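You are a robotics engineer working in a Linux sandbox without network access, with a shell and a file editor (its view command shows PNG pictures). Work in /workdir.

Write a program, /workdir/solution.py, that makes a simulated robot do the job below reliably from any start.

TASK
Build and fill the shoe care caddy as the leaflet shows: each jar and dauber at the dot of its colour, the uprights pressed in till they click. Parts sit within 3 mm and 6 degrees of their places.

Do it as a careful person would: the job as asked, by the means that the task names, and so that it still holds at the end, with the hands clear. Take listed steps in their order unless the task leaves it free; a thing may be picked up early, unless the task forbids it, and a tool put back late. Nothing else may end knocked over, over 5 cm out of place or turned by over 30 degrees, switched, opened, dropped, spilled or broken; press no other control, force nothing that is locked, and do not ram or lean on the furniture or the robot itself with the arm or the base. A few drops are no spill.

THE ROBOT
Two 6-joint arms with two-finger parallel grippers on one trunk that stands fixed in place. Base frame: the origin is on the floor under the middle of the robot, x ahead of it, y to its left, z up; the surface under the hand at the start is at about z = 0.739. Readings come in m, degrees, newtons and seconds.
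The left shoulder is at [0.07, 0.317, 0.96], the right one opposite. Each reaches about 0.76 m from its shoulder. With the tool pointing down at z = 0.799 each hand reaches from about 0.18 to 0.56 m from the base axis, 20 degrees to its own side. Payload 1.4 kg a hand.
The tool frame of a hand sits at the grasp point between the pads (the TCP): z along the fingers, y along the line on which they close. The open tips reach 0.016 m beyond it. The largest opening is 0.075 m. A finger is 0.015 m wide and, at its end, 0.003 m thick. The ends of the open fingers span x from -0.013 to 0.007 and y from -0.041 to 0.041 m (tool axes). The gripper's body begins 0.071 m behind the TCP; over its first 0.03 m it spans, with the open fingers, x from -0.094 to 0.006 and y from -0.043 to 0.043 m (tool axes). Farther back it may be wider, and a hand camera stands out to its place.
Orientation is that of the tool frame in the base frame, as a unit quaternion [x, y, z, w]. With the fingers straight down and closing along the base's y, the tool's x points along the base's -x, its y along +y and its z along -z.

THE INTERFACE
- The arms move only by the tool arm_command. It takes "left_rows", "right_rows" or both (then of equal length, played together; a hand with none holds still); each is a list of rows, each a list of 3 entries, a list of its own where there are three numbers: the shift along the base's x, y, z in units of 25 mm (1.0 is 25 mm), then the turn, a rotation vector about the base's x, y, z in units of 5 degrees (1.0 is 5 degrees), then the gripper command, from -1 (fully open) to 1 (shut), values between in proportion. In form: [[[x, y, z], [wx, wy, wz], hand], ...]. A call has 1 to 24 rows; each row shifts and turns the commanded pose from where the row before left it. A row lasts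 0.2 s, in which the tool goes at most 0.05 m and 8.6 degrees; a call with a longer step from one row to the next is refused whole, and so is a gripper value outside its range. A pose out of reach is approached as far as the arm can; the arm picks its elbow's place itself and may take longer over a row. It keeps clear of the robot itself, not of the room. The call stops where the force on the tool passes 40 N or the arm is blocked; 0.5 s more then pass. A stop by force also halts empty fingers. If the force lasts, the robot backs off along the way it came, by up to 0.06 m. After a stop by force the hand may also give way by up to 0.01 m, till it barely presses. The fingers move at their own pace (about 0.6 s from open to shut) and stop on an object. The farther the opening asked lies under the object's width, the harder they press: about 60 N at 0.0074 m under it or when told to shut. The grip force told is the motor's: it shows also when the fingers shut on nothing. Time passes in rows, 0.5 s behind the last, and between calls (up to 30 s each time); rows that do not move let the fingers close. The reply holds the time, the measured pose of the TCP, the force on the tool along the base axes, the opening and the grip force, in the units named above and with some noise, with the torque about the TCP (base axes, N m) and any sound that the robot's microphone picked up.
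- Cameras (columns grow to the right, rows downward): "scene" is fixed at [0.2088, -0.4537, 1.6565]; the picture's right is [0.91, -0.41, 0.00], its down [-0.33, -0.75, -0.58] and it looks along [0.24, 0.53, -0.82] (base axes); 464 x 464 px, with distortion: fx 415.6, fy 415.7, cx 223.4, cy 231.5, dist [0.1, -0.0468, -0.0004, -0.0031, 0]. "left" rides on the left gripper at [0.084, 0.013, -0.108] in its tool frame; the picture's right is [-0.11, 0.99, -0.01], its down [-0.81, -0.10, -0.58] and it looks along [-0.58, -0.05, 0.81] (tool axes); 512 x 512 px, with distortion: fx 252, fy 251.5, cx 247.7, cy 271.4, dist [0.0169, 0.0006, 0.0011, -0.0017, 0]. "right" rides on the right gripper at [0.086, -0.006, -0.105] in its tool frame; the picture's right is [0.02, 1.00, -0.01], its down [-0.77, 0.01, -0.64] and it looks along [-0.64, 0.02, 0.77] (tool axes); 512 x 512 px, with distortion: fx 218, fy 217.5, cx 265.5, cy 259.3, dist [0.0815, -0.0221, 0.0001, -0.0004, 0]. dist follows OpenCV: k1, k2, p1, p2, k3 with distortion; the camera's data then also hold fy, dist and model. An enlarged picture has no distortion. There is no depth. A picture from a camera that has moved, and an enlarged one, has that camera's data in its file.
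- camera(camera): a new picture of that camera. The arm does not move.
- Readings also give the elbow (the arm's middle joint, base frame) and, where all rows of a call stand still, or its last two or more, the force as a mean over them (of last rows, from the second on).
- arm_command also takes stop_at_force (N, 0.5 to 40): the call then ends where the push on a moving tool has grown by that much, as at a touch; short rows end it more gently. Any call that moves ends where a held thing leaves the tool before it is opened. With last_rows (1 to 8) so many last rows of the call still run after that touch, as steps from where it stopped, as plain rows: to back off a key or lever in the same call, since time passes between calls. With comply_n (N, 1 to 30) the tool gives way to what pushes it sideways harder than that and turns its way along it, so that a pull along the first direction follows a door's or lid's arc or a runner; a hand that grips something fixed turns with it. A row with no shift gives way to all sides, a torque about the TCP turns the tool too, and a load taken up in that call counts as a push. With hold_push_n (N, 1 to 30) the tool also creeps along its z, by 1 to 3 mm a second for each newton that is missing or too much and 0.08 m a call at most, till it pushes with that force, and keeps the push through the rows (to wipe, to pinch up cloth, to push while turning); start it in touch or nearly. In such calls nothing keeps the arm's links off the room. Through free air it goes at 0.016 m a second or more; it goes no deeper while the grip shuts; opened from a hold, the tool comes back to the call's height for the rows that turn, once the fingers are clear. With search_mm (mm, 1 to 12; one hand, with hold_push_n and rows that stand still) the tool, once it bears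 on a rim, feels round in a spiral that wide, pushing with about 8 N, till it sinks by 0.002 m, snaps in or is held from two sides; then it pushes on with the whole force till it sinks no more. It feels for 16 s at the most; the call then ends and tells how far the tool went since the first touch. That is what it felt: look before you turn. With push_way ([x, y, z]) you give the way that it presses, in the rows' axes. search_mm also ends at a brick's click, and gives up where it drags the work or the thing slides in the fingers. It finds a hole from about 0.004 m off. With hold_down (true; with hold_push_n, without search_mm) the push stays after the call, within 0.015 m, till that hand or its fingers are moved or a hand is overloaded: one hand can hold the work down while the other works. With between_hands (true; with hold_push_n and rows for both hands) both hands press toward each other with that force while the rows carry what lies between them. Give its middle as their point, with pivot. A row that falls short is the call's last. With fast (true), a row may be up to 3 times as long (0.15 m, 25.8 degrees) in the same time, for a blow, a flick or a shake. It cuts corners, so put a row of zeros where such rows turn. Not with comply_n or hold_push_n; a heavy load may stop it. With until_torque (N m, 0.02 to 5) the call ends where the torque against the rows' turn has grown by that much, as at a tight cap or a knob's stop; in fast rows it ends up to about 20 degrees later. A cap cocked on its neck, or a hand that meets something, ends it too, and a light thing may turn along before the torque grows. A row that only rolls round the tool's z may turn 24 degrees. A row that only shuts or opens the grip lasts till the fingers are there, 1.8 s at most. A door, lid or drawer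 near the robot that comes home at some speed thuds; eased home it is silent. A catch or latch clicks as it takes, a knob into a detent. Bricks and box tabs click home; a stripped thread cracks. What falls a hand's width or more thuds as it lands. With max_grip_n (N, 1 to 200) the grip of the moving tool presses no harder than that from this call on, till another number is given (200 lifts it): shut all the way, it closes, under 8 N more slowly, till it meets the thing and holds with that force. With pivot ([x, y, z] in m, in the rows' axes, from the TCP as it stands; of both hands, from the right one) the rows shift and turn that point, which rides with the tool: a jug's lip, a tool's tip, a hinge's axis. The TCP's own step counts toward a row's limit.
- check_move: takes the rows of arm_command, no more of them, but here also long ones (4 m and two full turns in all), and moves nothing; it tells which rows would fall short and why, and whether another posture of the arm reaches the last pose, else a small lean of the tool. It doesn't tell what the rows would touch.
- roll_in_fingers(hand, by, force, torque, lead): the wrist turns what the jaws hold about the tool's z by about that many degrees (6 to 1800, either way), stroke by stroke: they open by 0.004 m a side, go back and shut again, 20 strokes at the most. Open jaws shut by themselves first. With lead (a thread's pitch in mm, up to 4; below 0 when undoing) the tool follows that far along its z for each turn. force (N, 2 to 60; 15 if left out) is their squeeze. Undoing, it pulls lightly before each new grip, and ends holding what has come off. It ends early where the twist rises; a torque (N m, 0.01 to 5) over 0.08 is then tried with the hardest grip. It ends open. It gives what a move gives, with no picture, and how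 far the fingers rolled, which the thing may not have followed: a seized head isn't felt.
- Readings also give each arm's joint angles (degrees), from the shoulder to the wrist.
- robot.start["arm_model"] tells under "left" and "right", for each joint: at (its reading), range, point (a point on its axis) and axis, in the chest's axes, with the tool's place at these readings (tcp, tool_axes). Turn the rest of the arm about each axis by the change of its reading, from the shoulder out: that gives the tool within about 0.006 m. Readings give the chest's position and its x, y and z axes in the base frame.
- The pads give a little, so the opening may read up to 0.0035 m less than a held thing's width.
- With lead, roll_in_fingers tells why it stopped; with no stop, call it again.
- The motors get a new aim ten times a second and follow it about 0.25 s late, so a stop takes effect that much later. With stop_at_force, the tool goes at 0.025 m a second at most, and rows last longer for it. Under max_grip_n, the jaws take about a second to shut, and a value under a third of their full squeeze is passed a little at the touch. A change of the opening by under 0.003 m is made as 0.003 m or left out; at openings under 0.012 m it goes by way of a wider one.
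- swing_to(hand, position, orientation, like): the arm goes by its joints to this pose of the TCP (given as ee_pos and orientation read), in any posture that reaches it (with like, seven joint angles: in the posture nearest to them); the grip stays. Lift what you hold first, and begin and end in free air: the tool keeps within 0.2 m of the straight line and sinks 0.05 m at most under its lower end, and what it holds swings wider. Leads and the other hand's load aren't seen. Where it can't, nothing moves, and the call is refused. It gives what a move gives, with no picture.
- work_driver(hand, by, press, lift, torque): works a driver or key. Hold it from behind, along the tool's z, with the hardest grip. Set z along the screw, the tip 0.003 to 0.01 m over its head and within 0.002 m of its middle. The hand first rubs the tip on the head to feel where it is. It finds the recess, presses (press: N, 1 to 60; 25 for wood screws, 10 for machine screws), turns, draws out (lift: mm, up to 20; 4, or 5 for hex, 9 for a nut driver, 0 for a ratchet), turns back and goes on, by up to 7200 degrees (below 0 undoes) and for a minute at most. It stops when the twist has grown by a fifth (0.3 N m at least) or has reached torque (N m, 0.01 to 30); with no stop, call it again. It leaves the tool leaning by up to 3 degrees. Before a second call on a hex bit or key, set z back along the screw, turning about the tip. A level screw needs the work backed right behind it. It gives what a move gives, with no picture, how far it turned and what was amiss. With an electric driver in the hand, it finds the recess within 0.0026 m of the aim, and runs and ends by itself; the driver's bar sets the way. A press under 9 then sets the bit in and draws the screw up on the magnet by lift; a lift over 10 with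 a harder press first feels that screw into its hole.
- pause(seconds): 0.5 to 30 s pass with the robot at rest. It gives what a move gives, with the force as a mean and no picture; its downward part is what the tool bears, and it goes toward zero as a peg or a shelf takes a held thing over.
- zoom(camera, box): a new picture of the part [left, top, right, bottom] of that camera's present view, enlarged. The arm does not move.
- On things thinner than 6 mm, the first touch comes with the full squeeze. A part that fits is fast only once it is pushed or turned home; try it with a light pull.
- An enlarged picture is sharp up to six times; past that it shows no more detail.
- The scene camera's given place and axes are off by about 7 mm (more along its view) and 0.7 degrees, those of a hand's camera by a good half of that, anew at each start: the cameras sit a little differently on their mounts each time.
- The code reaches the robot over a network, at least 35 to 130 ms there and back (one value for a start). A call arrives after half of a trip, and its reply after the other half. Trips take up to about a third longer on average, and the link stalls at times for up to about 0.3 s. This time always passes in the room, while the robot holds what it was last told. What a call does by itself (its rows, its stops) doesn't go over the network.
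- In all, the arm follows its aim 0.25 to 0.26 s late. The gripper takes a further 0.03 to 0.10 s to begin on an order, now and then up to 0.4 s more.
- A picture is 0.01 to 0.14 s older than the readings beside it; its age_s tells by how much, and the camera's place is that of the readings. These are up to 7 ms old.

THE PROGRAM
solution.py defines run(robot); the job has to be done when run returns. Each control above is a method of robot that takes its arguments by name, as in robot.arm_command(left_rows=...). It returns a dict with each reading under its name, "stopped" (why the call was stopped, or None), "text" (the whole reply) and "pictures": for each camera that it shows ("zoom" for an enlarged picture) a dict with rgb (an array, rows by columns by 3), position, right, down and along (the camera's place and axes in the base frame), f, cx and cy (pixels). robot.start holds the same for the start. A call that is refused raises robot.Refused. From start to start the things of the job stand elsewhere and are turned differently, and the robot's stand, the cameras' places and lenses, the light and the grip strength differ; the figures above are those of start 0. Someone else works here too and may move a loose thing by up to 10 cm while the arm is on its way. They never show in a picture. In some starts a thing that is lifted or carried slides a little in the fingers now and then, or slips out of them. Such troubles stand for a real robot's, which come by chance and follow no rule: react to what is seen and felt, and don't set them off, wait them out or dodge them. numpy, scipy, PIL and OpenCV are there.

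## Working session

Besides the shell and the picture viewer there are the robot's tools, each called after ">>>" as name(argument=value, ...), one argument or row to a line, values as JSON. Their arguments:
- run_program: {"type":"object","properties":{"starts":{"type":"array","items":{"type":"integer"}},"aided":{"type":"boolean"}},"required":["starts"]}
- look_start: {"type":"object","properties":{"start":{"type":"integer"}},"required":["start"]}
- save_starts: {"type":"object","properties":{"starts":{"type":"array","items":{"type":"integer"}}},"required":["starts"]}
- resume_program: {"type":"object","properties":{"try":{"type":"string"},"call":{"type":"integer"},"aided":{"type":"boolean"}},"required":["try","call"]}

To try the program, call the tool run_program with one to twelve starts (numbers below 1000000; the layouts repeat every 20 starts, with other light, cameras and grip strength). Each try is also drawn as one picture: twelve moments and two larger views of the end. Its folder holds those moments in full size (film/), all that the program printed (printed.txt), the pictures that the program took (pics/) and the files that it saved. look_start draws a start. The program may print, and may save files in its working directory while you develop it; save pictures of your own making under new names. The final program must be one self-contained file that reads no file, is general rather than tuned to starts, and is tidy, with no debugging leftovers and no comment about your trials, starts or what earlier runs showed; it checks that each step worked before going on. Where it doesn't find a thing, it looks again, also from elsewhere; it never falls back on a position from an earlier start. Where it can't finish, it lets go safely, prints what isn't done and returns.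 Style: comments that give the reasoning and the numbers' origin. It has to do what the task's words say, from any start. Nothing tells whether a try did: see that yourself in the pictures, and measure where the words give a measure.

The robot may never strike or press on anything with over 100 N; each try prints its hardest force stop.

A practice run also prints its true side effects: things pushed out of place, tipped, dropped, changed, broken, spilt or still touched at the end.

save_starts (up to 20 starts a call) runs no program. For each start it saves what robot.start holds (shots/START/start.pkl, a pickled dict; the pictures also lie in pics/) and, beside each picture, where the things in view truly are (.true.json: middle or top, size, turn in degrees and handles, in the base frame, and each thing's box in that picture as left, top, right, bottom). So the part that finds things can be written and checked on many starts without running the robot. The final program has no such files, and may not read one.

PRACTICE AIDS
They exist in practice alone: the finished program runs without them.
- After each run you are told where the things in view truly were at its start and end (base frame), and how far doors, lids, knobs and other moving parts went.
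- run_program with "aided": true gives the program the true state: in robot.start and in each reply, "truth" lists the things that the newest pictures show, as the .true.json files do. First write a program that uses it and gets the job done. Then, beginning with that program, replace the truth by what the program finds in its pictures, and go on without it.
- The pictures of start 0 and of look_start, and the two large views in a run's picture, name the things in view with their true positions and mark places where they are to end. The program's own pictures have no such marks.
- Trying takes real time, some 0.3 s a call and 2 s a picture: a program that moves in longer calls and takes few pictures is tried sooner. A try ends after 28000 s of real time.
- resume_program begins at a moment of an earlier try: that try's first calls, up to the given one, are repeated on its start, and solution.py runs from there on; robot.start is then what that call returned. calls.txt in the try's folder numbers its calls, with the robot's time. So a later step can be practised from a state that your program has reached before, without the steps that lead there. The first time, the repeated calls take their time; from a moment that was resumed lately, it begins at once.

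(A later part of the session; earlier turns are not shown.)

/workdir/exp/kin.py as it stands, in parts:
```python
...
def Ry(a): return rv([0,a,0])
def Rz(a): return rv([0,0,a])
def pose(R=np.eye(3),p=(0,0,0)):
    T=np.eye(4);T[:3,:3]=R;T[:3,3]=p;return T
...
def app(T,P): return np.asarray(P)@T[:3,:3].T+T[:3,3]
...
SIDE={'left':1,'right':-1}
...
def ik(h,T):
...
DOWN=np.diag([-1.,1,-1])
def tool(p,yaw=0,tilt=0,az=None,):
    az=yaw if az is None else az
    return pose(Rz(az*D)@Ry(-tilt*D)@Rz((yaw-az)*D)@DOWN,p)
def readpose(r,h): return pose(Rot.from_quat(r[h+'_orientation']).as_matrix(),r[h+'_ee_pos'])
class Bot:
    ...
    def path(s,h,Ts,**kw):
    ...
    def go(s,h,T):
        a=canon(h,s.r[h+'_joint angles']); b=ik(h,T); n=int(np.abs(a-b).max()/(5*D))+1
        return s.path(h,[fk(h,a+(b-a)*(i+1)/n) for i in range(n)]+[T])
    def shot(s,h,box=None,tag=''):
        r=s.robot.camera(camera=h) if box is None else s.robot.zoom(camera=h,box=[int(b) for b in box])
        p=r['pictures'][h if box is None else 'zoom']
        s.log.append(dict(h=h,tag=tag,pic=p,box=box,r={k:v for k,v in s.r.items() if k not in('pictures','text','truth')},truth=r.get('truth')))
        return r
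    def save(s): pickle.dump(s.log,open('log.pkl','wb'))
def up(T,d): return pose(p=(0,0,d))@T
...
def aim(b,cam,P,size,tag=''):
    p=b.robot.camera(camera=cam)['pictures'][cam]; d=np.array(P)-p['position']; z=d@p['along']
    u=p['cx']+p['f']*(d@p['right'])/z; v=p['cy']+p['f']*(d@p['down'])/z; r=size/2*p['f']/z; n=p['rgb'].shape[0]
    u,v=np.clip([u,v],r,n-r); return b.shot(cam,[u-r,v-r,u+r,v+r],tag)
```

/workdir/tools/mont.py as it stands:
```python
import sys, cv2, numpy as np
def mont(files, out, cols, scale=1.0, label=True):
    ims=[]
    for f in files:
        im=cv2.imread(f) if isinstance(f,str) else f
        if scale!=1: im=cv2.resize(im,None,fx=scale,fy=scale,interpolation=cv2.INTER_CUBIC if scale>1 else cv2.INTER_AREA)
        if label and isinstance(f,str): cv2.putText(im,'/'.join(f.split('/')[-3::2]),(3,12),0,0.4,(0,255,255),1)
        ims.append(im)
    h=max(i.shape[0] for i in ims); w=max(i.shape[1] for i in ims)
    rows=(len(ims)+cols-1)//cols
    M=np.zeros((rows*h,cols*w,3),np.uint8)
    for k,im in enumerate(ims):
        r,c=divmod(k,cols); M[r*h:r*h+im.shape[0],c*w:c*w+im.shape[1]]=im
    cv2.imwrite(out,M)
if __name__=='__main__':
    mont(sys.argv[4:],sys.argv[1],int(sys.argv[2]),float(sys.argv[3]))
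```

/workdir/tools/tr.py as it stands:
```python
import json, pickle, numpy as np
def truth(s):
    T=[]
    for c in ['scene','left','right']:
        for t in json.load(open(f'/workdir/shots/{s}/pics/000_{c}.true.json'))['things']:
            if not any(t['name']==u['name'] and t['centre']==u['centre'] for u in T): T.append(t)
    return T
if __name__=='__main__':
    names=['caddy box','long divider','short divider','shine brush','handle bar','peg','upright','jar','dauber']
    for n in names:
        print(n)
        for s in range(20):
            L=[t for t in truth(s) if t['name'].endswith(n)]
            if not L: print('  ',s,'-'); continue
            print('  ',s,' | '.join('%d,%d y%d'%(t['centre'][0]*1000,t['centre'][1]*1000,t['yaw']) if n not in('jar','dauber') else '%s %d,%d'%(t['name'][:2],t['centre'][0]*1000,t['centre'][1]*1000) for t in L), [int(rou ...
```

View /workdir/tmp/a.png

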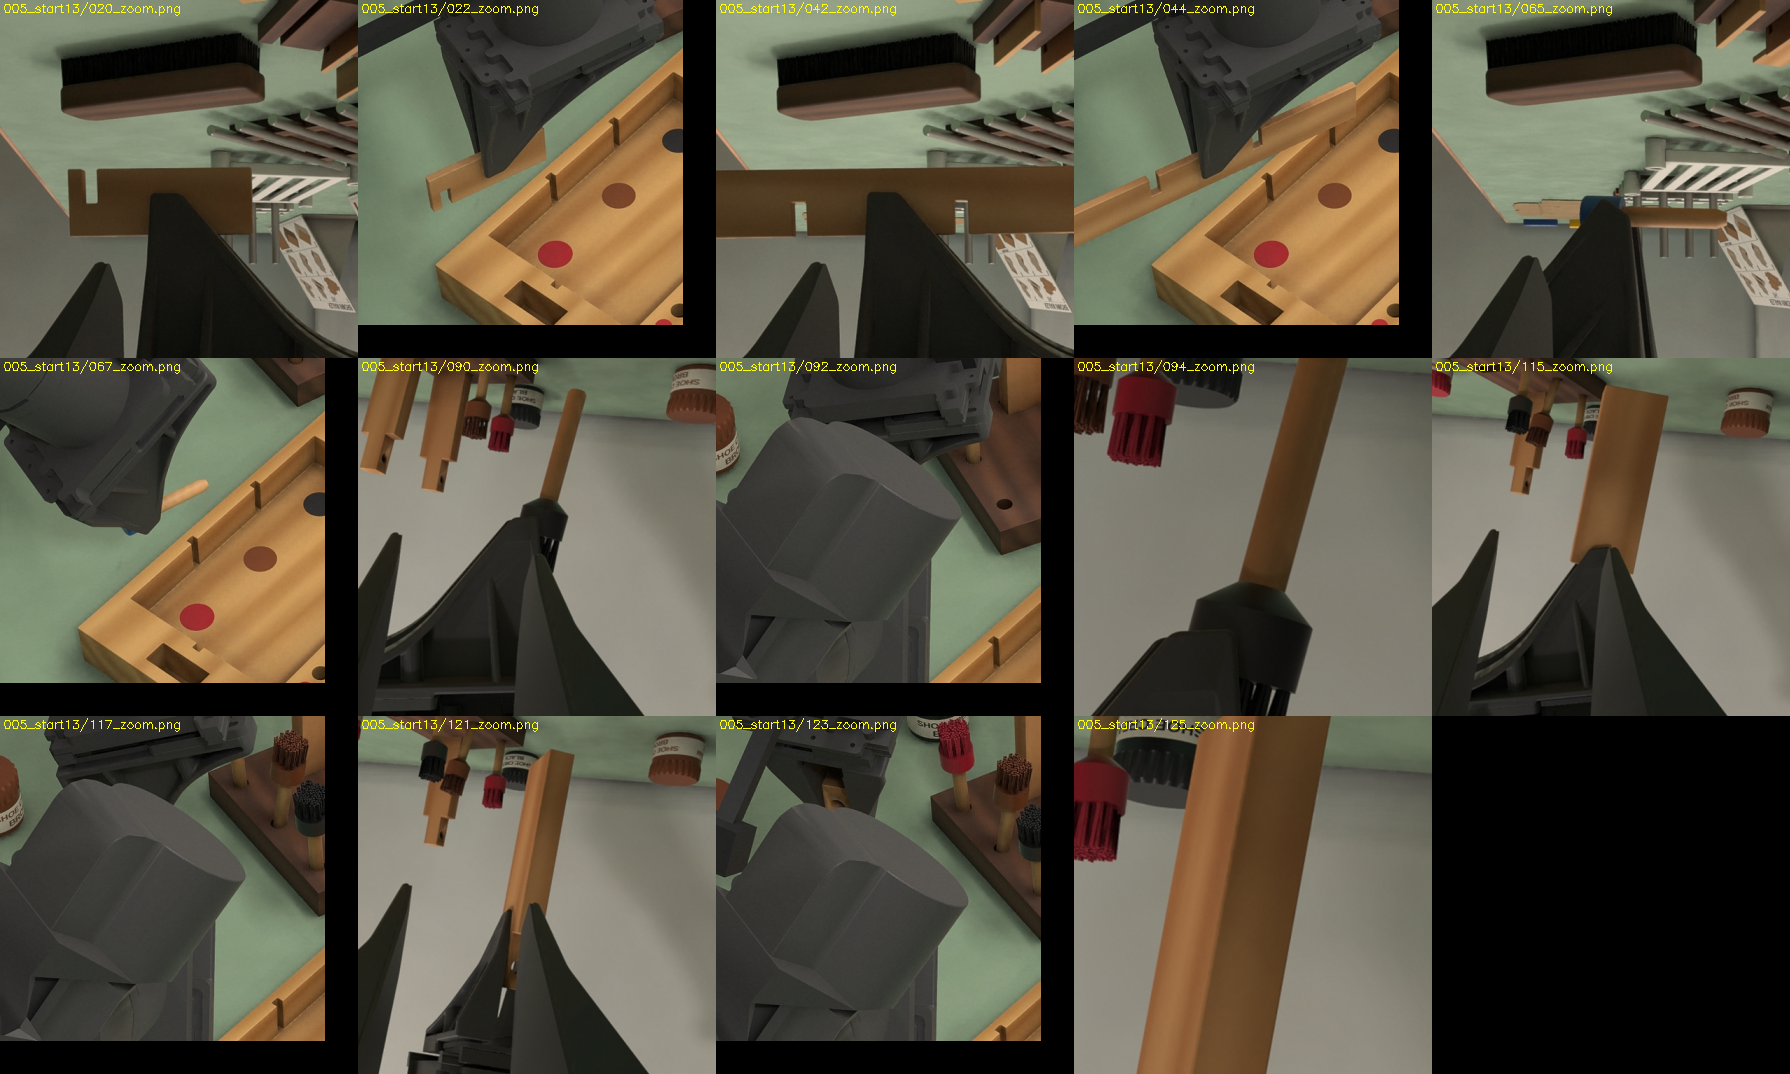

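```bash
cd /workdir; python3 - <<'EOF'
import pickle,sys,cv2
sys.path.insert(0,'tools')
from mont import mont
mont([cv2.imread('runs/005_start13/pics/'+n+'.png')[:400,56:456].copy() for n in ['018_right','040_right','063_right','088_left','113_left','011_right'] if cv2.imread('runs/005_start13/pics/'+n+'.png') is not None],'tmp/a.png',3,1.3)
EOF
```

```text
[ WARN:0@0.069] global loadsave.cpp:275 findDecoder imread_('runs/005_start13/pics/011_right.png'): can't open/read file: check file path/integrity
```

View /workdir/tmp/a.png

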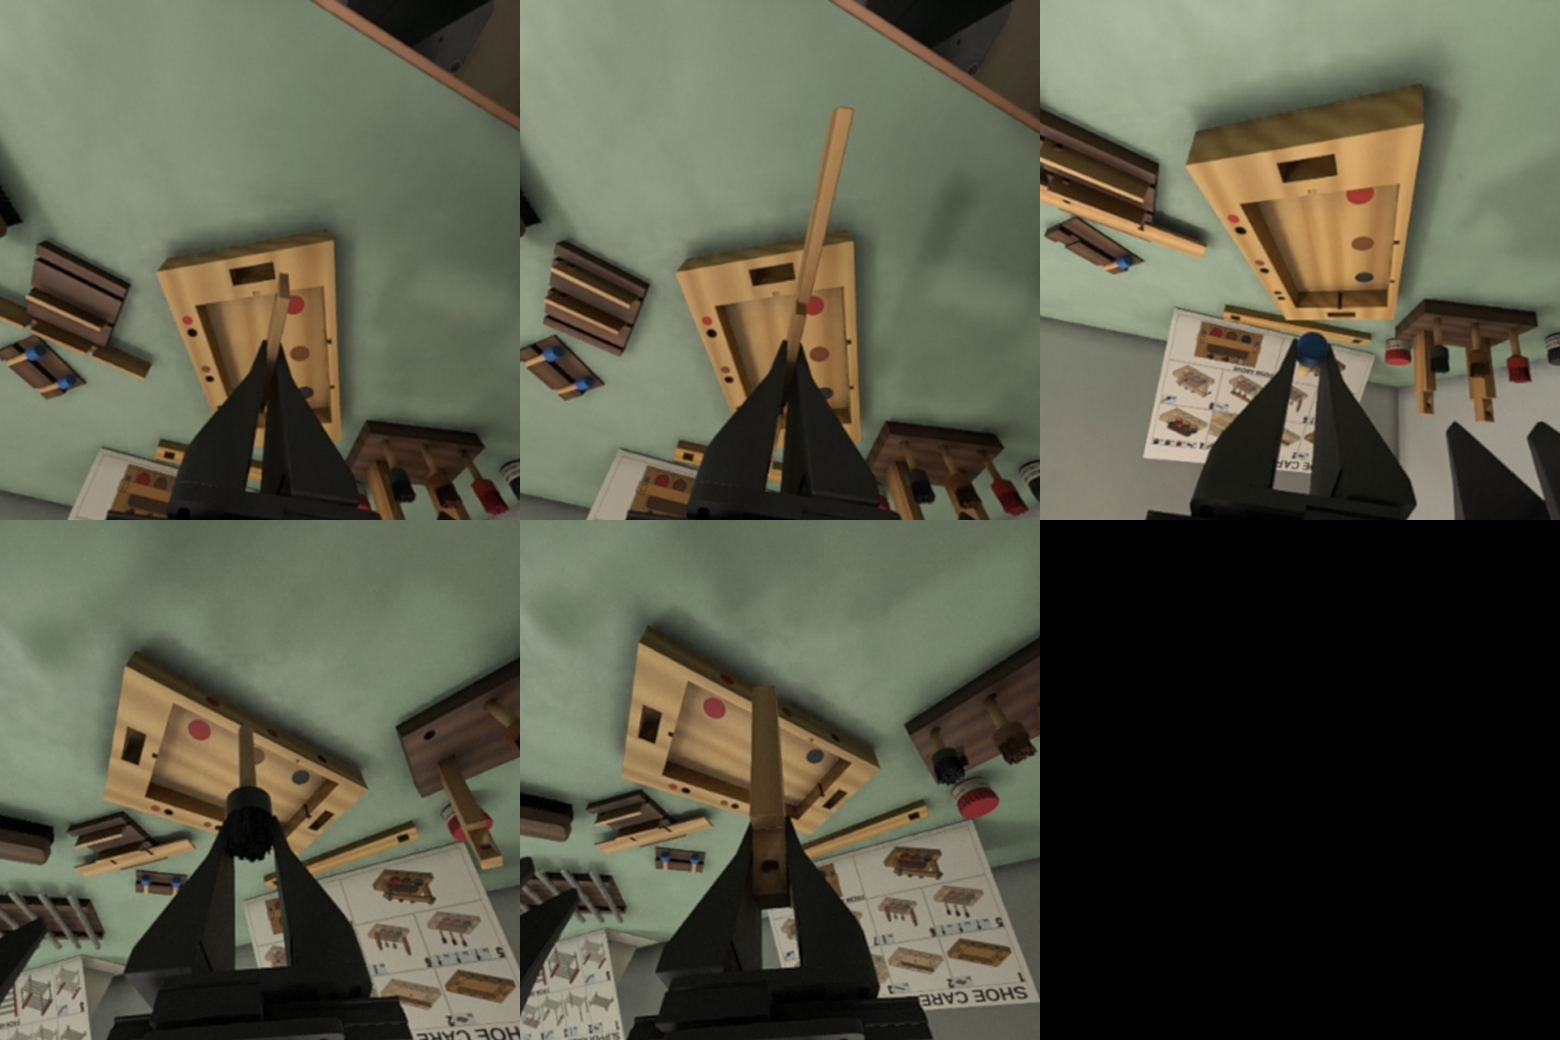

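```bash
cd /workdir; cat > solution.py <<'EOF'
import sys; sys.path.insert(0,'/workdir/exp')
from kin import *
SURVEY=[(35,.27,1.03,8,35),(15,.24,1.02,8,-20),(15,.26,1.02,10,-80),(8,.42,1.08,12,0),(35,.47,1.05,10,-60),(20,.46,1.05,10,75)]
def sp(h,a,r,z,t,y):
    s=-SIDE[h]; return tool((0.06+r*np.cos(a*D),0.3*SIDE[h]+s*r*np.sin(a*D),z),s*y,t)
def run(robot):
    b=Bot(robot); tr=robot.start['truth']
    box=[t for t in tr if t['name']=='caddy box'][0]; c=np.array(box['centre'])
    park={h:sp(h,10,.22,1.03,12,10) for h in SIDE}
    try:
        for h in SIDE:
            b.path(h,[up(b.cmd[h],max(0,1.0-b.cmd[h][2,3]))])
        for h in SIDE: b.go(h,park[h])
        for h in SIDE:
            for k,p in enumerate(SURVEY):
                b.go(h,sp(h,*p)); b.shot(h,tag='survey')
                if k in(1,2): aim(b,h,app(readpose(b.r,h),(0,0,0)),0.125,'fingers')
                if k==3 and h=='left':
                    for t in tr:
                        if t['name'] in('upright','red cream jar','red cream dauber'): aim(b,h,t['centre'],max(t['size'])+.07,'part')
                if k==3 and h=='right':
                    for t in tr:
                        if t['name'] in('peg','shine brush','long divider'): aim(b,h,t['centre'],max(t['size'])+.05,'part')
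            az=np.degrees(np.arctan2(c[1]-0.3*SIDE[h],c[0]-0.06))
            for dy,t0,d in [(0,0,.3),(-70,0,.36),(70,0,.33),(0,25,.42),(-35,20,.3),(35,20,.4)]:
                for t in range(0,60,5):
                    R=Rz(az*D)@Ry(-t*D)@Rz(dy*D)@Ry(-t0*D)@DOWN
                    T=pose(R,c-d*R@np.array([-0.2,0,0.98])-R@np.array([0.085,0,-0.107])); T[2,3]=max(T[2,3],.96); T[1,3]=min(T[1,3],.22)
                    if ik(h,T) is not None: b.go(h,T); b.shot(h,tag='cal'); break
            if h=='left':
                b.go(h,tool((0.45,0.1,1.1),-10,45)); b.shot(h,[106,30,406,330],tag='leaflet')
            b.go(h,park[h])
    finally: b.save()
EOF
python3 -c "
from solution import *
for h in SIDE:
  for p in SURVEY+[(10,.22,1.03,12,10)]:
    q=ik(h,sp(h,*p)); print(h,None if q is None else (q/D).round())
" | head -7
```

```text
left [-35.   3.  -1.  80.  -0.   0.]
left [-12.  -4.   9.  79.   4. -32.]
left None
left None
left None
left None
left [-10. -12.  13.  77.   0.  -0.]
```

>>> run_program(
  starts=[0,1,2,3,6,7,9,12,16,17],
  aided=true,
)

```text
start 0: the program crashed; ended at 11 s after 10 calls; force stops 0; side effects: none; picture: runs/007_start0/film.png
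truly, at the start (base frame, m): caddy box middle [0.378, 0.208, 0.758], turned -174.0 degrees; long divider middle [0.431, -0.074, 0.759], turned -118.0 degrees; short divider middle [0.348, -0.05, 0.759], turned 152.0 degrees; short divider middle [0.385, -0.069, 0.759], turned 152.0 degrees; shine brush middle [0.682, -0.233, 0.763], turned -178.0 degrees; handle bar middle [0.641, 0.178, 0.747], turned -98.0 degrees; black cream jar middle [0.569, 0.565, 0.763], turned 86.0 degrees; black cream dauber middle [0.406, 0.426, 0.796], turned -102.0 degrees; brown cream jar middle [0.615, 0.459, 0.763], turned -103.0 degrees; brown cream dauber middle [0.407, 0.484, 0.796], turned -92.0 degrees; red cream jar middle [0.282, 0.511, 0.763], turned -123.0 degrees; red cream dauber middle [0.405, 0.368, 0.796], turned 56.0 degrees; peg middle [0.55, 0.019, 0.752], turned -63.0 degrees; peg middle [0.572, -0.024, 0.752], turned -63.0 degrees; upright middle [0.476, 0.472, 0.824], turned -89.0 degrees; upright middle [0.474, 0.377, 0.824], turned -90.0 degrees
truly, at the end (base frame, m): caddy box middle [0.378, 0.208, 0.758], turned -174.0 degrees; long divider middle [0.431, -0.074, 0.759], turned -118.0 degrees; short divider middle [0.348, -0.05, 0.759], turned 152.0 degrees; short divider middle [0.385, -0.069, 0.759], turned 152.0 degrees; shine brush middle [0.682, -0.233, 0.763], turned -178.0 degrees; handle bar middle [0.641, 0.178, 0.747], turned -98.0 degrees; black cream jar middle [0.569, 0.565, 0.763], turned 86.0 degrees; black cream dauber middle [0.406, 0.426, 0.796], turned -102.0 degrees; brown cream jar middle [0.615, 0.459, 0.763], turned -103.0 degrees; brown cream dauber middle [0.407, 0.484, 0.796], turned -92.0 degrees; red cream jar middle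 [0.282, 0.511, 0.763], turned -123.0 degrees; red cream dauber middle [0.405, 0.368, 0.796], turned 56.0 degrees; peg middle [0.55, 0.019, 0.752], turned -63.0 degrees; peg middle [0.572, -0.024, 0.752], turned -63.0 degrees; upright middle [0.476, 0.472, 0.824], turned -89.0 degrees; upright middle [0.474, 0.377, 0.824], turned -90.0 degrees
Traceback (most recent call last):
  File "solution.py", line 16, in run
    b.go(h,sp(h,*p)); b.shot(h,tag='survey')
    ~~~~^^^^^^^^^^^^
  File "/workdir/exp/kin.py", line 55, in go
    a=canon(h,s.r[h+'_joint angles']); b=ik(h,T); n=int(np.abs(a-b).max()/(5*D))+1
                                                               ~^~
TypeError: unsupported operand type(s) for -: 'float' and 'NoneType'

start 1: the program crashed; ended at 11 s after 10 calls; force stops 0; side effects: none; picture: runs/007_start1/film.png
truly, at the start (base frame, m): caddy box middle [0.427, 0.195, 0.759], turned -11.0 degrees; long divider middle [0.418, -0.138, 0.76], turned -128.0 degrees; short divider middle [0.355, -0.089, 0.76], turned 142.0 degrees; short divider middle [0.387, -0.114, 0.76], turned -39.0 degrees; shine brush middle [0.38, -0.285, 0.763], turned 9.0 degrees; handle bar middle [0.626, 0.277, 0.749], turned 81.0 degrees; black cream jar middle [0.558, 0.591, 0.763], turned -75.0 degrees; black cream dauber middle [0.453, 0.395, 0.795], turned -53.0 degrees; brown cream jar middle [0.61, 0.493, 0.763], turned -37.0 degrees; brown cream dauber middle [0.436, 0.446, 0.795], turned -169.0 degrees; red cream jar middle [0.364, 0.578, 0.763], turned -92.0 degrees; red cream dauber middle [0.469, 0.343, 0.795], turned -106.0 degrees; peg middle [0.635, -0.059, 0.753], turned -86.0 degrees; peg middle [0.639, -0.108, 0.753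], turned -86.0 degrees; upright middle [0.5, 0.457, 0.82], turned 108.0 degrees; upright middle [0.527, 0.372, 0.82], turned -73.0 degrees
truly, at the end (base frame, m): caddy box middle [0.427, 0.195, 0.759], turned -11.0 degrees; long divider middle [0.418, -0.138, 0.76], turned -128.0 degrees; short divider middle [0.355, -0.089, 0.76], turned 142.0 degrees; short divider middle [0.387, -0.114, 0.76], turned -39.0 degrees; shine brush middle [0.38, -0.285, 0.763], turned 9.0 degrees; handle bar middle [0.626, 0.277, 0.749], turned 81.0 degrees; black cream jar middle [0.558, 0.591, 0.763], turned -75.0 degrees; black cream dauber middle [0.453, 0.395, 0.795], turned -53.0 degrees; brown cream jar middle [0.61, 0.493, 0.763], turned -37.0 degrees; brown cream dauber middle [0.436, 0.446, 0.795], turned -169.0 degrees; red cream jar middle [0.364, 0.578, 0.763], turned -92.0 degrees; red cream dauber middle [0.469, 0.343, 0.795], turned -106.0 degrees; peg middle [0.635, -0.059, 0.753], turned -86.0 degrees; peg middle [0.639, -0.108, 0.753], turned -86.0 degrees; upright middle [0.5, 0.457, 0.82], turned 108.0 degrees; upright middle [0.527, 0.372, 0.82], turned -73.0 degrees
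Traceback (most recent call last):
  File "solution.py", line 16, in run
    b.go(h,sp(h,*p)); b.shot(h,tag='survey')
    ~~~~^^^^^^^^^^^^
  File "/workdir/exp/kin.py", line 55, in go
    a=canon(h,s.r[h+'_joint angles']); b=ik(h,T); n=int(np.abs(a-b).max()/(5*D))+1
                                                               ~^~
TypeError: unsupported operand type(s) for -: 'float' and 'NoneType'

start 2: the program crashed; ended at 11 s after 10 calls; force stops 0; side effects: none; picture: runs/007_start2/film.png
truly, at the start (base frame, m): caddy box middle [0.398, -0.025, 0.749], turned -39.0 degrees; long divider middle [0.384, -0.28, 0.75], turned -133.0 degrees; short divider middle [0.325, -0.223, 0.75], turned 137.0 degrees; short divider middle [0.355, -0.252, 0.75], turned 137.0 degrees; shine brush middle [0.702, -0.375, 0.754], turned -109.0 degrees; handle bar middle [0.601, -0.061, 0.739], turned -94.0 degrees; black cream jar middle [0.383, 0.399, 0.754], turned -88.0 degrees; black cream dauber middle [0.536, 0.311, 0.786], turned 132.0 degrees; brown cream jar middle [0.769, 0.323, 0.754], turned -99.0 degrees; brown cream dauber middle [0.52, 0.257, 0.786], turned 61.0 degrees; red cream jar middle [0.527, 0.41, 0.754], turned 26.0 degrees; red cream dauber middle [0.504, 0.203, 0.786], turned -38.0 degrees; peg middle [0.524, -0.255, 0.743], turned -107.0 degrees; peg middle [0.508, -0.307, 0.743], turned -107.0 degrees; upright middle [0.597, 0.283, 0.812], turned 74.0 degrees; upright middle [0.571, 0.194, 0.812], turned 74.0 degrees
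truly, at the end (base frame, m): caddy box middle [0.398, -0.025, 0.749], turned -39.0 degrees; long divider middle [0.384, -0.28, 0.75], turned -133.0 degrees; short divider middle [0.325, -0.223, 0.75], turned 137.0 degrees; short divider middle [0.355, -0.252, 0.75], turned 137.0 degrees; shine brush middle [0.702, -0.375, 0.754], turned -109.0 degrees; handle bar middle [0.601, -0.061, 0.739], turned -94.0 degrees; black cream jar middle [0.383, 0.399, 0.754], turned -88.0 degrees; black cream dauber middle [0.536, 0.311, 0.786], turned 132.0 degrees; brown cream jar middle [0.769, 0.323, 0.754], turned -99.0 degrees; brown cream dauber middle [0.52, 0.257, 0.786], turned 61.0 degrees; red cream jar middle [0.527, 0.41, 0.754], turned 26.0 degrees; red cream dauber middle [0.504, 0.203, 0.786], turned -38.0 degrees; peg middle [0.524, -0.255, 0.743], turned -107.0 degrees; peg middle [0.508, -0.307, 0.743], turned -107.0 degrees; upright middle [0.597, 0.283, 0.812], turned 74.0 degrees; upright middle [0.571, 0.194, 0.812], turned 74.0 degrees
Traceback (most recent call last):
  File "solution.py", line 16, in run
    b.go(h,sp(h,*p)); b.shot(h,tag='survey')
    ~~~~^^^^^^^^^^^^
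  File "/workdir/exp/kin.py", line 55, in go
    a=canon(h,s.r[h+'_joint angles']); b=ik(h,T); n=int(np.abs(a-b).max()/(5*D))+1
                                                               ~^~
TypeError: unsupported operand type(s) for -: 'float' and 'NoneType'

start 3: the program crashed; ended at 11 s after 10 calls; force stops 0; side effects: none; picture: runs/007_start3/film.png
truly, at the start (base frame, m): caddy box middle [0.417, -0.036, 0.755], turned -97.0 degrees; long divider middle [0.507, -0.284, 0.756], turned -93.0 degrees; short divider middle [0.431, -0.274, 0.756], turned 177.0 degrees; short divider middle [0.469, -0.276, 0.756], turned 177.0 degrees; shine brush middle [0.53, -0.473, 0.759], turned -5.0 degrees; handle bar middle [0.659, -0.019, 0.745], turned 126.0 degrees; black cream jar middle [0.382, 0.341, 0.759], turned 37.0 degrees; black cream dauber middle [0.419, 0.237, 0.789], turned 57.0 degrees; brown cream jar middle [0.561, 0.359, 0.759], turned 168.0 degrees; brown cream dauber middle [0.374, 0.208, 0.789], turned -3.0 degrees; red cream jar middle [0.801, 0.28, 0.759], turned 137.0 degrees; red cream dauber middle [0.464, 0.265, 0.789], turned 14.0 degrees; peg middle [0.628, -0.297, 0.749], turned -90.0 degrees; peg middle [0.628, -0.348, 0.749], turned -90.0 degrees; upright middle [0.489, 0.207, 0.814], turned 32.0 degrees; upright middle [0.416, 0.161, 0.814], turned 32.0 degrees
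truly, at the end (base frame, m): caddy box middle [0.417, -0.036, 0.755], turned -97.0 degrees; long divider middle [0.507, -0.284, 0.756], turned -93.0 degrees; short divider middle [0.431, -0.274, 0.756], turned 177.0 degrees; short divider middle [0.469, -0.276, 0.756], turned 177.0 degrees; shine brush middle [0.53, -0.473, 0.759], turned -5.0 degrees; handle bar middle [0.659, -0.019, 0.745], turned 126.0 degrees; black cream jar middle [0.382, 0.341, 0.759], turned 37.0 degrees; black cream dauber middle [0.419, 0.237, 0.789], turned 57.0 degrees; brown cream jar middle [0.561, 0.359, 0.759], turned 168.0 degrees; brown cream dauber middle [0.374, 0.208, 0.789], turned -3.0 degrees; red cream jar middle [0.801, 0.28, 0.759], turned 137.0 degrees; red cream dauber middle [0.464, 0.265, 0.789], turned 14.0 degrees; peg middle [0.628, -0.297, 0.749], turned -90.0 degrees; peg middle [0.628, -0.348, 0.749], turned -90.0 degrees; upright middle [0.489, 0.207, 0.814], turned 32.0 degrees; upright middle [0.416, 0.161, 0.814], turned 32.0 degrees
Traceback (most recent call last):
  File "solution.py", line 16, in run
    b.go(h,sp(h,*p)); b.shot(h,tag='survey')
    ~~~~^^^^^^^^^^^^
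  File "/workdir/exp/kin.py", line 55, in go
    a=canon(h,s.r[h+'_joint angles']); b=ik(h,T); n=int(np.abs(a-b).max()/(5*D))+1
                                                               ~^~
TypeError: unsupported operand type(s) for -: 'float' and 'NoneType'

start 6: the program crashed; ended at 10 s after 10 calls; force stops 0; side effects: none; picture: runs/007_start6/film.png
truly, at the start (base frame, m): caddy box middle [0.396, -0.03, 0.754], turned 5.0 degrees; long divider middle [0.449, -0.309, 0.755], turned -89.0 degrees; short divider middle [0.364, -0.311, 0.755], turned -179.0 degrees; short divider middle [0.406, -0.31, 0.755], turned -179.0 degrees; shine brush middle [0.291, -0.418, 0.759], turned -175.0 degrees; handle bar middle [0.655, 0.125, 0.743], turned -107.0 degrees; black cream jar middle [0.551, 0.402, 0.759], turned -56.0 degrees; black cream dauber middle [0.44, 0.217, 0.792], turned -101.0 degrees; brown cream jar middle [0.42, 0.404, 0.759], turned 45.0 degrees; brown cream dauber middle [0.477, 0.33, 0.792], turned 144.0 degrees; red cream jar middle [0.664, 0.343, 0.759], turned -175.0 degrees; red cream dauber middle [0.458, 0.274, 0.792], turned 125.0 degrees; peg middle [0.528, -0.249, 0.747], turned -87.0 degrees; peg middle [0.53, -0.295, 0.747], turned -87.0 degrees; upright middle [0.539, 0.298, 0.82], turned 72.0 degrees; upright middle [0.509, 0.206, 0.82], turned 72.0 degrees
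truly, at the end (base frame, m): caddy box middle [0.396, -0.03, 0.754], turned 5.0 degrees; long divider middle [0.449, -0.309, 0.755], turned -89.0 degrees; short divider middle [0.364, -0.311, 0.755], turned -179.0 degrees; short divider middle [0.406, -0.31, 0.755], turned -179.0 degrees; shine brush middle [0.291, -0.418, 0.759], turned -175.0 degrees; handle bar middle [0.655, 0.125, 0.743], turned -107.0 degrees; black cream jar middle [0.551, 0.402, 0.759], turned -56.0 degrees; black cream dauber middle [0.44, 0.217, 0.792], turned -101.0 degrees; brown cream jar middle [0.42, 0.404, 0.759], turned 45.0 degrees; brown cream dauber middle [0.477, 0.33, 0.792], turned 144.0 degrees; red cream jar middle [0.664, 0.343, 0.759], turned -175.0 degrees; red cream dauber middle [0.458, 0.274, 0.792], turned 125.0 degrees; peg middle [0.528, -0.249, 0.747], turned -87.0 degrees; peg middle [0.53, -0.295, 0.747], turned -87.0 degrees; upright middle [0.539, 0.298, 0.82], turned 72.0 degrees; upright middle [0.509, 0.206, 0.82], turned 72.0 degrees
Traceback (most recent call last):
  File "solution.py", line 16, in run
    b.go(h,sp(h,*p)); b.shot(h,tag='survey')
    ~~~~^^^^^^^^^^^^
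  File "/workdir/exp/kin.py", line 55, in go
    a=canon(h,s.r[h+'_joint angles']); b=ik(h,T); n=int(np.abs(a-b).max()/(5*D))+1
                                                               ~^~
TypeError: unsupported operand type(s) for -: 'float' and 'NoneType'

start 7: the program crashed; ended at 10 s after 10 calls; force stops 0; side effects: none; picture: runs/007_start7/film.png
truly, at the start (base frame, m): caddy box middle [0.403, -0.056, 0.757], turned -7.0 degrees; long divider middle [0.407, -0.361, 0.759], turned -107.0 degrees; short divider middle [0.329, -0.337, 0.759], turned 163.0 degrees; short divider middle [0.368, -0.349, 0.759], turned 163.0 degrees; shine brush middle [0.529, -0.457, 0.762], turned 156.0 degrees; handle bar middle [0.611, -0.111, 0.747], turned -111.0 degrees; black cream jar middle [0.437, 0.28, 0.762], turned 165.0 degrees; black cream dauber middle [0.463, 0.159, 0.794], turned -153.0 degrees; brown cream jar middle [0.665, 0.134, 0.762], turned 85.0 degrees; brown cream dauber middle [0.456, 0.103, 0.794], turned -146.0 degrees; red cream jar middle [0.622, 0.262, 0.762], turned 153.0 degrees; red cream dauber middle [0.47, 0.214, 0.794], turned 78.0 degrees; peg middle [0.651, -0.323, 0.751], turned -119.0 degrees; peg middle [0.625, -0.371, 0.751], turned -117.0 degrees; upright middle [0.535, 0.196, 0.82], turned 83.0 degrees; upright middle [0.523, 0.105, 0.82], turned 86.0 degrees
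truly, at the end (base frame, m): caddy box middle [0.403, -0.056, 0.757], turned -7.0 degrees; long divider middle [0.407, -0.361, 0.759], turned -107.0 degrees; short divider middle [0.329, -0.337, 0.759], turned 163.0 degrees; short divider middle [0.368, -0.349, 0.759], turned 163.0 degrees; shine brush middle [0.529, -0.457, 0.762], turned 156.0 degrees; handle bar middle [0.611, -0.111, 0.747], turned -111.0 degrees; black cream jar middle [0.437, 0.28, 0.762], turned 165.0 degrees; black cream dauber middle [0.463, 0.159, 0.794], turned -153.0 degrees; brown cream jar middle [0.665, 0.134, 0.762], turned 85.0 degrees; brown cream dauber middle [0.456, 0.103, 0.794], turned -146.0 degrees; red cream jar middle [0.622, 0.262, 0.762], turned 153.0 degrees; red cream dauber middle [0.47, 0.214, 0.794], turned 78.0 degrees; peg middle [0.651, -0.323, 0.751], turned -119.0 degrees; peg middle [0.625, -0.371, 0.751], turned -117.0 degrees; upright middle [0.535, 0.196, 0.82], turned 83.0 degrees; upright middle [0.523, 0.105, 0.82], turned 86.0 degrees
Traceback (most recent call last):
  File "solution.py", line 16, in run
    b.go(h,sp(h,*p)); b.shot(h,tag='survey')
    ~~~~^^^^^^^^^^^^
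  File "/workdir/exp/kin.py", line 55, in go
    a=canon(h,s.r[h+'_joint angles']); b=ik(h,T); n=int(np.abs(a-b).max()/(5*D))+1
                                                               ~^~
TypeError: unsupported operand type(s) for -: 'float' and 'NoneType'

start 9: the program crashed; ended at 10 s after 10 calls; force stops 0; side effects: none; picture: runs/007_start9/film.png
truly, at the start (base frame, m): caddy box middle [0.448, -0.066, 0.753], turned 64.0 degrees; long divider middle [0.391, -0.319, 0.749], turned -80.0 degrees; short divider middle [0.291, -0.336, 0.754], turned -170.0 degrees; short divider middle [0.331, -0.329, 0.754], turned -170.0 degrees; shine brush middle [0.409, -0.479, 0.757], turned 0.0 degrees; handle bar middle [0.638, -0.042, 0.742], turned -112.0 degrees; black cream jar middle [0.732, 0.191, 0.757], turned -19.0 degrees; black cream dauber middle [0.467, 0.155, 0.789], turned 165.0 degrees; brown cream jar middle [0.546, 0.349, 0.757], turned 71.0 degrees; brown cream dauber middle [0.497, 0.203, 0.789], turned -105.0 degrees; red cream jar middle [0.368, 0.306, 0.757], turned 70.0 degrees; red cream dauber middle [0.527, 0.25, 0.789], turned 151.0 degrees; peg middle [0.539, -0.35, 0.747], turned -137.0 degrees; peg middle [0.502, -0.386, 0.747], turned -137.0 degrees; upright middle [0.577, 0.206, 0.816], turned 58.0 degrees; upright middle [0.528, 0.129, 0.816], turned 58.0 degrees
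truly, at the end (base frame, m): caddy box middle [0.448, -0.066, 0.753], turned 64.0 degrees; long divider middle [0.391, -0.319, 0.749], turned -80.0 degrees; short divider middle [0.291, -0.336, 0.754], turned -170.0 degrees; short divider middle [0.331, -0.329, 0.754], turned -170.0 degrees; shine brush middle [0.409, -0.479, 0.757], turned 0.0 degrees; handle bar middle [0.638, -0.042, 0.742], turned -112.0 degrees; black cream jar middle [0.732, 0.191, 0.757], turned -19.0 degrees; black cream dauber middle [0.467, 0.155, 0.789], turned 165.0 degrees; brown cream jar middle [0.546, 0.349, 0.757], turned 71.0 degrees; brown cream dauber middle [0.497, 0.203, 0.789], turned -105.0 degrees; red cream jar middle [0.368, 0.306, 0.757], turned 70.0 degrees; red cream dauber middle [0.527, 0.25, 0.789], turned 151.0 degrees; peg middle [0.539, -0.35, 0.747], turned -137.0 degrees; peg middle [0.502, -0.386, 0.747], turned -137.0 degrees; upright middle [0.577, 0.206, 0.816], turned 58.0 degrees; upright middle [0.528, 0.129, 0.816], turned 58.0 degrees
Traceback (most recent call last):
  File "solution.py", line 16, in run
    b.go(h,sp(h,*p)); b.shot(h,tag='survey')
    ~~~~^^^^^^^^^^^^
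  File "/workdir/exp/kin.py", line 55, in go
    a=canon(h,s.r[h+'_joint angles']); b=ik(h,T); n=int(np.abs(a-b).max()/(5*D))+1
                                                               ~^~
TypeError: unsupported operand type(s) for -: 'float' and 'NoneType'

start 12: the program crashed; ended at 10 s after 10 calls; force stops 0; side effects: none; picture: runs/007_start12/film.png
truly, at the start (base frame, m): caddy box middle [0.457, -0.274, 0.755], turned -134.0 degrees; long divider middle [0.259, -0.445, 0.756], turned -127.0 degrees; short divider middle [0.186, -0.4, 0.756], turned 143.0 degrees; short divider middle [0.22, -0.426, 0.756], turned 143.0 degrees; shine brush middle [0.197, -0.588, 0.76], turned -17.0 degrees; handle bar middle [0.256, -0.149, 0.745], turned 59.0 degrees; black cream jar middle [0.527, 0.206, 0.76], turned 47.0 degrees; black cream dauber middle [0.426, 0.167, 0.794], turned 1.0 degrees; brown cream jar middle [0.724, -0.167, 0.76], turned 73.0 degrees; brown cream dauber middle [0.397, 0.115, 0.794], turned 99.0 degrees; red cream jar middle [0.749, 0.071, 0.76], turned -175.0 degrees; red cream dauber middle [0.368, 0.063, 0.794], turned 132.0 degrees; peg middle [0.37, -0.471, 0.748], turned -119.0 degrees; peg middle [0.345, -0.515, 0.748], turned -119.0 degrees; upright middle [0.482, 0.123, 0.822], turned -121.0 degrees; upright middle [0.435, 0.039, 0.822], turned 61.0 degrees
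truly, at the end (base frame, m): caddy box middle [0.457, -0.274, 0.755], turned -134.0 degrees; long divider middle [0.259, -0.445, 0.756], turned -127.0 degrees; short divider middle [0.186, -0.4, 0.756], turned 143.0 degrees; short divider middle [0.22, -0.426, 0.756], turned 143.0 degrees; shine brush middle [0.197, -0.588, 0.76], turned -17.0 degrees; handle bar middle [0.256, -0.149, 0.745], turned 59.0 degrees; black cream jar middle [0.527, 0.206, 0.76], turned 47.0 degrees; black cream dauber middle [0.426, 0.167, 0.794], turned 1.0 degrees; brown cream jar middle [0.724, -0.167, 0.76], turned 73.0 degrees; brown cream dauber middle [0.397, 0.115, 0.794], turned 99.0 degrees; red cream jar middle [0.749, 0.071, 0.76], turned -175.0 degrees; red cream dauber middle [0.368, 0.063, 0.794], turned 132.0 degrees; peg middle [0.37, -0.471, 0.748], turned -119.0 degrees; peg middle [0.345, -0.515, 0.748], turned -119.0 degrees; upright middle [0.482, 0.123, 0.822], turned -121.0 degrees; upright middle [0.435, 0.039, 0.822], turned 61.0 degrees
Traceback (most recent call last):
  File "solution.py", line 16, in run
    b.go(h,sp(h,*p)); b.shot(h,tag='survey')
    ~~~~^^^^^^^^^^^^
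  File "/workdir/exp/kin.py", line 55, in go
    a=canon(h,s.r[h+'_joint angles']); b=ik(h,T); n=int(np.abs(a-b).max()/(5*D))+1
                                                               ~^~
TypeError: unsupported operand type(s) for -: 'float' and 'NoneType'

start 16: the program crashed; ended at 11 s after 10 calls; force stops 0; side effects: none; picture: runs/007_start16/film.png
truly, at the start (base frame, m): caddy box middle [0.447, -0.04, 0.753], turned 170.0 degrees; long divider middle [0.417, -0.296, 0.749], turned -102.0 degrees; short divider middle [0.31, -0.271, 0.754], turned 172.0 degrees; short divider middle [0.351, -0.277, 0.754], turned 172.0 degrees; shine brush middle [0.346, -0.48, 0.757], turned -20.0 degrees; handle bar middle [0.641, 0.014, 0.742], turned 80.0 degrees; black cream jar middle [0.464, 0.345, 0.757], turned -105.0 degrees; black cream dauber middle [0.497, 0.236, 0.79], turned -73.0 degrees; brown cream jar middle [0.682, 0.308, 0.757], turned 111.0 degrees; brown cream dauber middle [0.466, 0.188, 0.79], turned -24.0 degrees; red cream jar middle [0.772, 0.239, 0.757], turned -126.0 degrees; red cream dauber middle [0.434, 0.141, 0.79], turned -13.0 degrees; peg middle [0.691, -0.331, 0.746], turned -118.0 degrees; peg middle [0.667, -0.376, 0.746], turned -118.0 degrees; upright middle [0.547, 0.19, 0.817], turned 56.0 degrees; upright middle [0.496, 0.112, 0.817], turned 56.0 degrees
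truly, at the end (base frame, m): caddy box middle [0.447, -0.04, 0.753], turned 170.0 degrees; long divider middle [0.417, -0.296, 0.749], turned -102.0 degrees; short divider middle [0.31, -0.271, 0.754], turned 172.0 degrees; short divider middle [0.351, -0.277, 0.754], turned 172.0 degrees; shine brush middle [0.346, -0.48, 0.757], turned -20.0 degrees; handle bar middle [0.641, 0.014, 0.742], turned 80.0 degrees; black cream jar middle [0.464, 0.345, 0.757], turned -105.0 degrees; black cream dauber middle [0.497, 0.236, 0.79], turned -73.0 degrees; brown cream jar middle [0.682, 0.308, 0.757], turned 111.0 degrees; brown cream dauber middle [0.466, 0.188, 0.79], turned -24.0 degrees; red cream jar middle [0.772, 0.239, 0.757], turned -126.0 degrees; red cream dauber middle [0.434, 0.141, 0.79], turned -13.0 degrees; peg middle [0.691, -0.331, 0.746], turned -118.0 degrees; peg middle [0.667, -0.376, 0.746], turned -118.0 degrees; upright middle [0.547, 0.19, 0.817], turned 56.0 degrees; upright middle [0.496, 0.112, 0.817], turned 56.0 degrees
Traceback (most recent call last):
  File "solution.py", line 16, in run
    b.go(h,sp(h,*p)); b.shot(h,tag='survey')
    ~~~~^^^^^^^^^^^^
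  File "/workdir/exp/kin.py", line 55, in go
    a=canon(h,s.r[h+'_joint angles']); b=ik(h,T); n=int(np.abs(a-b).max()/(5*D))+1
                                                               ~^~
TypeError: unsupported operand type(s) for -: 'float' and 'NoneType'

start 17: the program crashed; ended at 9 s after 10 calls; force stops 0; side effects: none; picture: runs/007_start17/film.png
truly, at the start (base frame, m): caddy box middle [0.318, 0.213, 0.753], turned -44.0 degrees; long divider middle [0.581, 0.07, 0.754], turned -61.0 degrees; short divider middle [0.512, 0.032, 0.754], turned -151.0 degrees; short divider middle [0.547, 0.051, 0.754], turned -151.0 degrees; shine brush middle [0.695, -0.032, 0.757], turned 35.0 degrees; handle bar middle [0.589, 0.32, 0.743], turned -34.0 degrees; black cream jar middle [0.361, 0.689, 0.757], turned -127.0 degrees; black cream dauber middle [0.232, 0.579, 0.788], turned -28.0 degrees; brown cream dauber middle [0.238, 0.471, 0.788], turned 41.0 degrees; red cream jar middle [0.158, 0.616, 0.757], turned -40.0 degrees; red cream dauber middle [0.235, 0.525, 0.788], turned -88.0 degrees; peg middle [0.614, 0.199, 0.747], turned -57.0 degrees; peg middle [0.641, 0.158, 0.747], turned -57.0 degrees; upright middle [0.296, 0.573, 0.813], turned 94.0 degrees; upright middle [0.301, 0.485, 0.813], turned 96.0 degrees; dauber holder middle [0.275, 0.527, 0.747], turned -86.0 degrees
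truly, at the end (base frame, m): caddy box middle [0.318, 0.213, 0.753], turned -44.0 degrees; long divider middle [0.581, 0.07, 0.754], turned -61.0 degrees; short divider middle [0.512, 0.032, 0.754], turned -151.0 degrees; short divider middle [0.547, 0.051, 0.754], turned -151.0 degrees; shine brush middle [0.695, -0.032, 0.757], turned 35.0 degrees; handle bar middle [0.589, 0.32, 0.743], turned -34.0 degrees; black cream jar middle [0.361, 0.689, 0.757], turned -127.0 degrees; black cream dauber middle [0.232, 0.579, 0.788], turned -28.0 degrees; brown cream dauber middle [0.238, 0.471, 0.788], turned 41.0 degrees; red cream jar middle [0.158, 0.616, 0.757], turned -40.0 degrees; red cream dauber middle [0.235, 0.525, 0.788], turned -88.0 degrees; peg middle [0.614, 0.199, 0.747], turned -57.0 degrees; peg middle [0.641, 0.158, 0.747], turned -57.0 degrees; upright middle [0.296, 0.573, 0.813], turned 94.0 degrees; upright middle [0.301, 0.485, 0.813], turned 96.0 degrees; dauber holder middle [0.275, 0.527, 0.747], turned -86.0 degrees
Traceback (most recent call last):
  File "solution.py", line 16, in run
    b.go(h,sp(h,*p)); b.shot(h,tag='survey')
    ~~~~^^^^^^^^^^^^
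  File "/workdir/exp/kin.py", line 55, in go
    a=canon(h,s.r[h+'_joint angles']); b=ik(h,T); n=int(np.abs(a-b).max()/(5*D))+1
                                                               ~^~
TypeError: unsupported operand type(s) for -: 'float' and 'NoneType'
```

```bash
cd /workdir; rm -rf runs/007_*
python3 - <<'EOF'
s=open('solution.py').read()
a=s.index("SURVEY="); c=s.index("def run")
s=s[:a]+'''SURVEY=[(35,3,-1,80,0,0),(12,-4,9,79,0,32),(18,2,-2,84,-10,95),(10,26,-33,84,0,10),(35,33,-38,85,-8,95),(20,33,-38,85,8,-55)]
def sp(h,*q):
    s=-SIDE[h]; return fk(h,np.array(q)*[s,1,1,1,s,s]*D)
'''+s[c:]
s=s.replace("sp(h,10,.22,1.03,12,10)","sp(h,10,-12,13,77,0,0)").replace("tool((0.45,0.1,1.1),-10,45)","sp(h,27,12,-15,48,-12,12)")
open('solution.py','w').write(s)
EOF
python3 -c "
from solution import *
for p in SURVEY+[(27,12,-15,48,-12,12)]:
    T=sp('left',*p); print(T[:3,3].round(2),T[:3,2].round(2),app(T,(.085,0,-.107)).round(2),ik('left',T) is not None)
"
```

```text
[0.28 0.14 1.03] [ 0.11 -0.08 -0.99] [0.2  0.2  1.13] True
[0.29 0.23 1.02] [ 0.1  -0.02 -0.99] [0.2  0.2  1.12] True
[0.34 0.19 1.04] [ 0.15  0.13 -0.98] [0.31 0.1  1.13] True
[0.44 0.23 1.04] [ 0.22 -0.04 -0.97] [0.33 0.23 1.13] True
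[0.42 0.03 1.02] [ 0.22  0.02 -0.98] [ 0.35 -0.05  1.12] True
[0.46 0.17 1.02] [ 0.11 -0.19 -0.98] [0.43 0.27 1.1 ] True
[0.48 0.12 1.09] [ 0.71 -0.13 -0.69] [0.34 0.14 1.1 ] True
```

>>> run_program(
  starts=[17],
  aided=true,
)

```text
start 17: the program ran to its end; ended at 105 s after 84 calls; force stops 0; side effects: none; picture: runs/008_start17/film.png
truly, at the start (base frame, m): caddy box middle [0.318, 0.213, 0.753], turned -44.0 degrees; long divider middle [0.581, 0.07, 0.754], turned -61.0 degrees; short divider middle [0.512, 0.032, 0.754], turned -151.0 degrees; short divider middle [0.547, 0.051, 0.754], turned -151.0 degrees; shine brush middle [0.695, -0.032, 0.757], turned 35.0 degrees; handle bar middle [0.589, 0.32, 0.743], turned -34.0 degrees; black cream jar middle [0.361, 0.689, 0.757], turned -127.0 degrees; black cream dauber middle [0.232, 0.579, 0.788], turned -28.0 degrees; brown cream dauber middle [0.238, 0.471, 0.788], turned 41.0 degrees; red cream jar middle [0.158, 0.616, 0.757], turned -40.0 degrees; red cream dauber middle [0.235, 0.525, 0.788], turned -88.0 degrees; peg middle [0.614, 0.199, 0.747], turned -57.0 degrees; peg middle [0.641, 0.158, 0.747], turned -57.0 degrees; upright middle [0.296, 0.573, 0.813], turned 94.0 degrees; upright middle [0.301, 0.485, 0.813], turned 96.0 degrees; dauber holder middle [0.275, 0.527, 0.747], turned -86.0 degrees
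truly, at the end (base frame, m): caddy box middle [0.318, 0.213, 0.753], turned -44.0 degrees; long divider middle [0.581, 0.07, 0.754], turned -61.0 degrees; short divider middle [0.512, 0.032, 0.754], turned -151.0 degrees; short divider middle [0.547, 0.051, 0.754], turned -151.0 degrees; shine brush middle [0.695, -0.032, 0.757], turned 35.0 degrees; handle bar middle [0.589, 0.32, 0.743], turned -34.0 degrees; black cream jar middle [0.361, 0.689, 0.757], turned -127.0 degrees; black cream dauber middle [0.232, 0.579, 0.788], turned -28.0 degrees; brown cream jar middle [0.112, 0.512, 0.757], turned 85.0 degrees; brown cream dauber middle [0.238, 0.471, 0.788], turned 41.0 degrees; red cream jar middle [0.158, 0.616, 0.757], turned -40.0 degrees; red cream dauber middle [0.235, 0.525, 0.788], turned -88.0 degrees; peg middle [0.614, 0.199, 0.747], turned -57.0 degrees; peg middle [0.641, 0.158, 0.747], turned -57.0 degrees; upright middle [0.296, 0.573, 0.813], turned 94.0 degrees; upright middle [0.301, 0.485, 0.813], turned 96.0 degrees
```

```bash
cd /workdir; python3 - <<'EOF'
import pickle,sys,glob
sys.path.insert(0,'tools')
from mont import mont
L=pickle.load(open(glob.glob('runs/*_start17/log.pkl')[-1],'rb'))
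mont([e['pic']['rgb'][:380,:,::-1].copy() for e in L if e['tag']=='survey'],'tmp/a.png',4,0.75)
print([t for e in L for t in e['truth'] if 'holder' in t['name']][:1])
EOF
```

```text
[{'name': 'divider holder', 'centre': [0.547, 0.051, 0.742], 'size': [0.088, 0.108, 0.014], 'yaw': -61.0, 'tilt': 0, 'foot_top_z': [0.735, 0.749]}]
```

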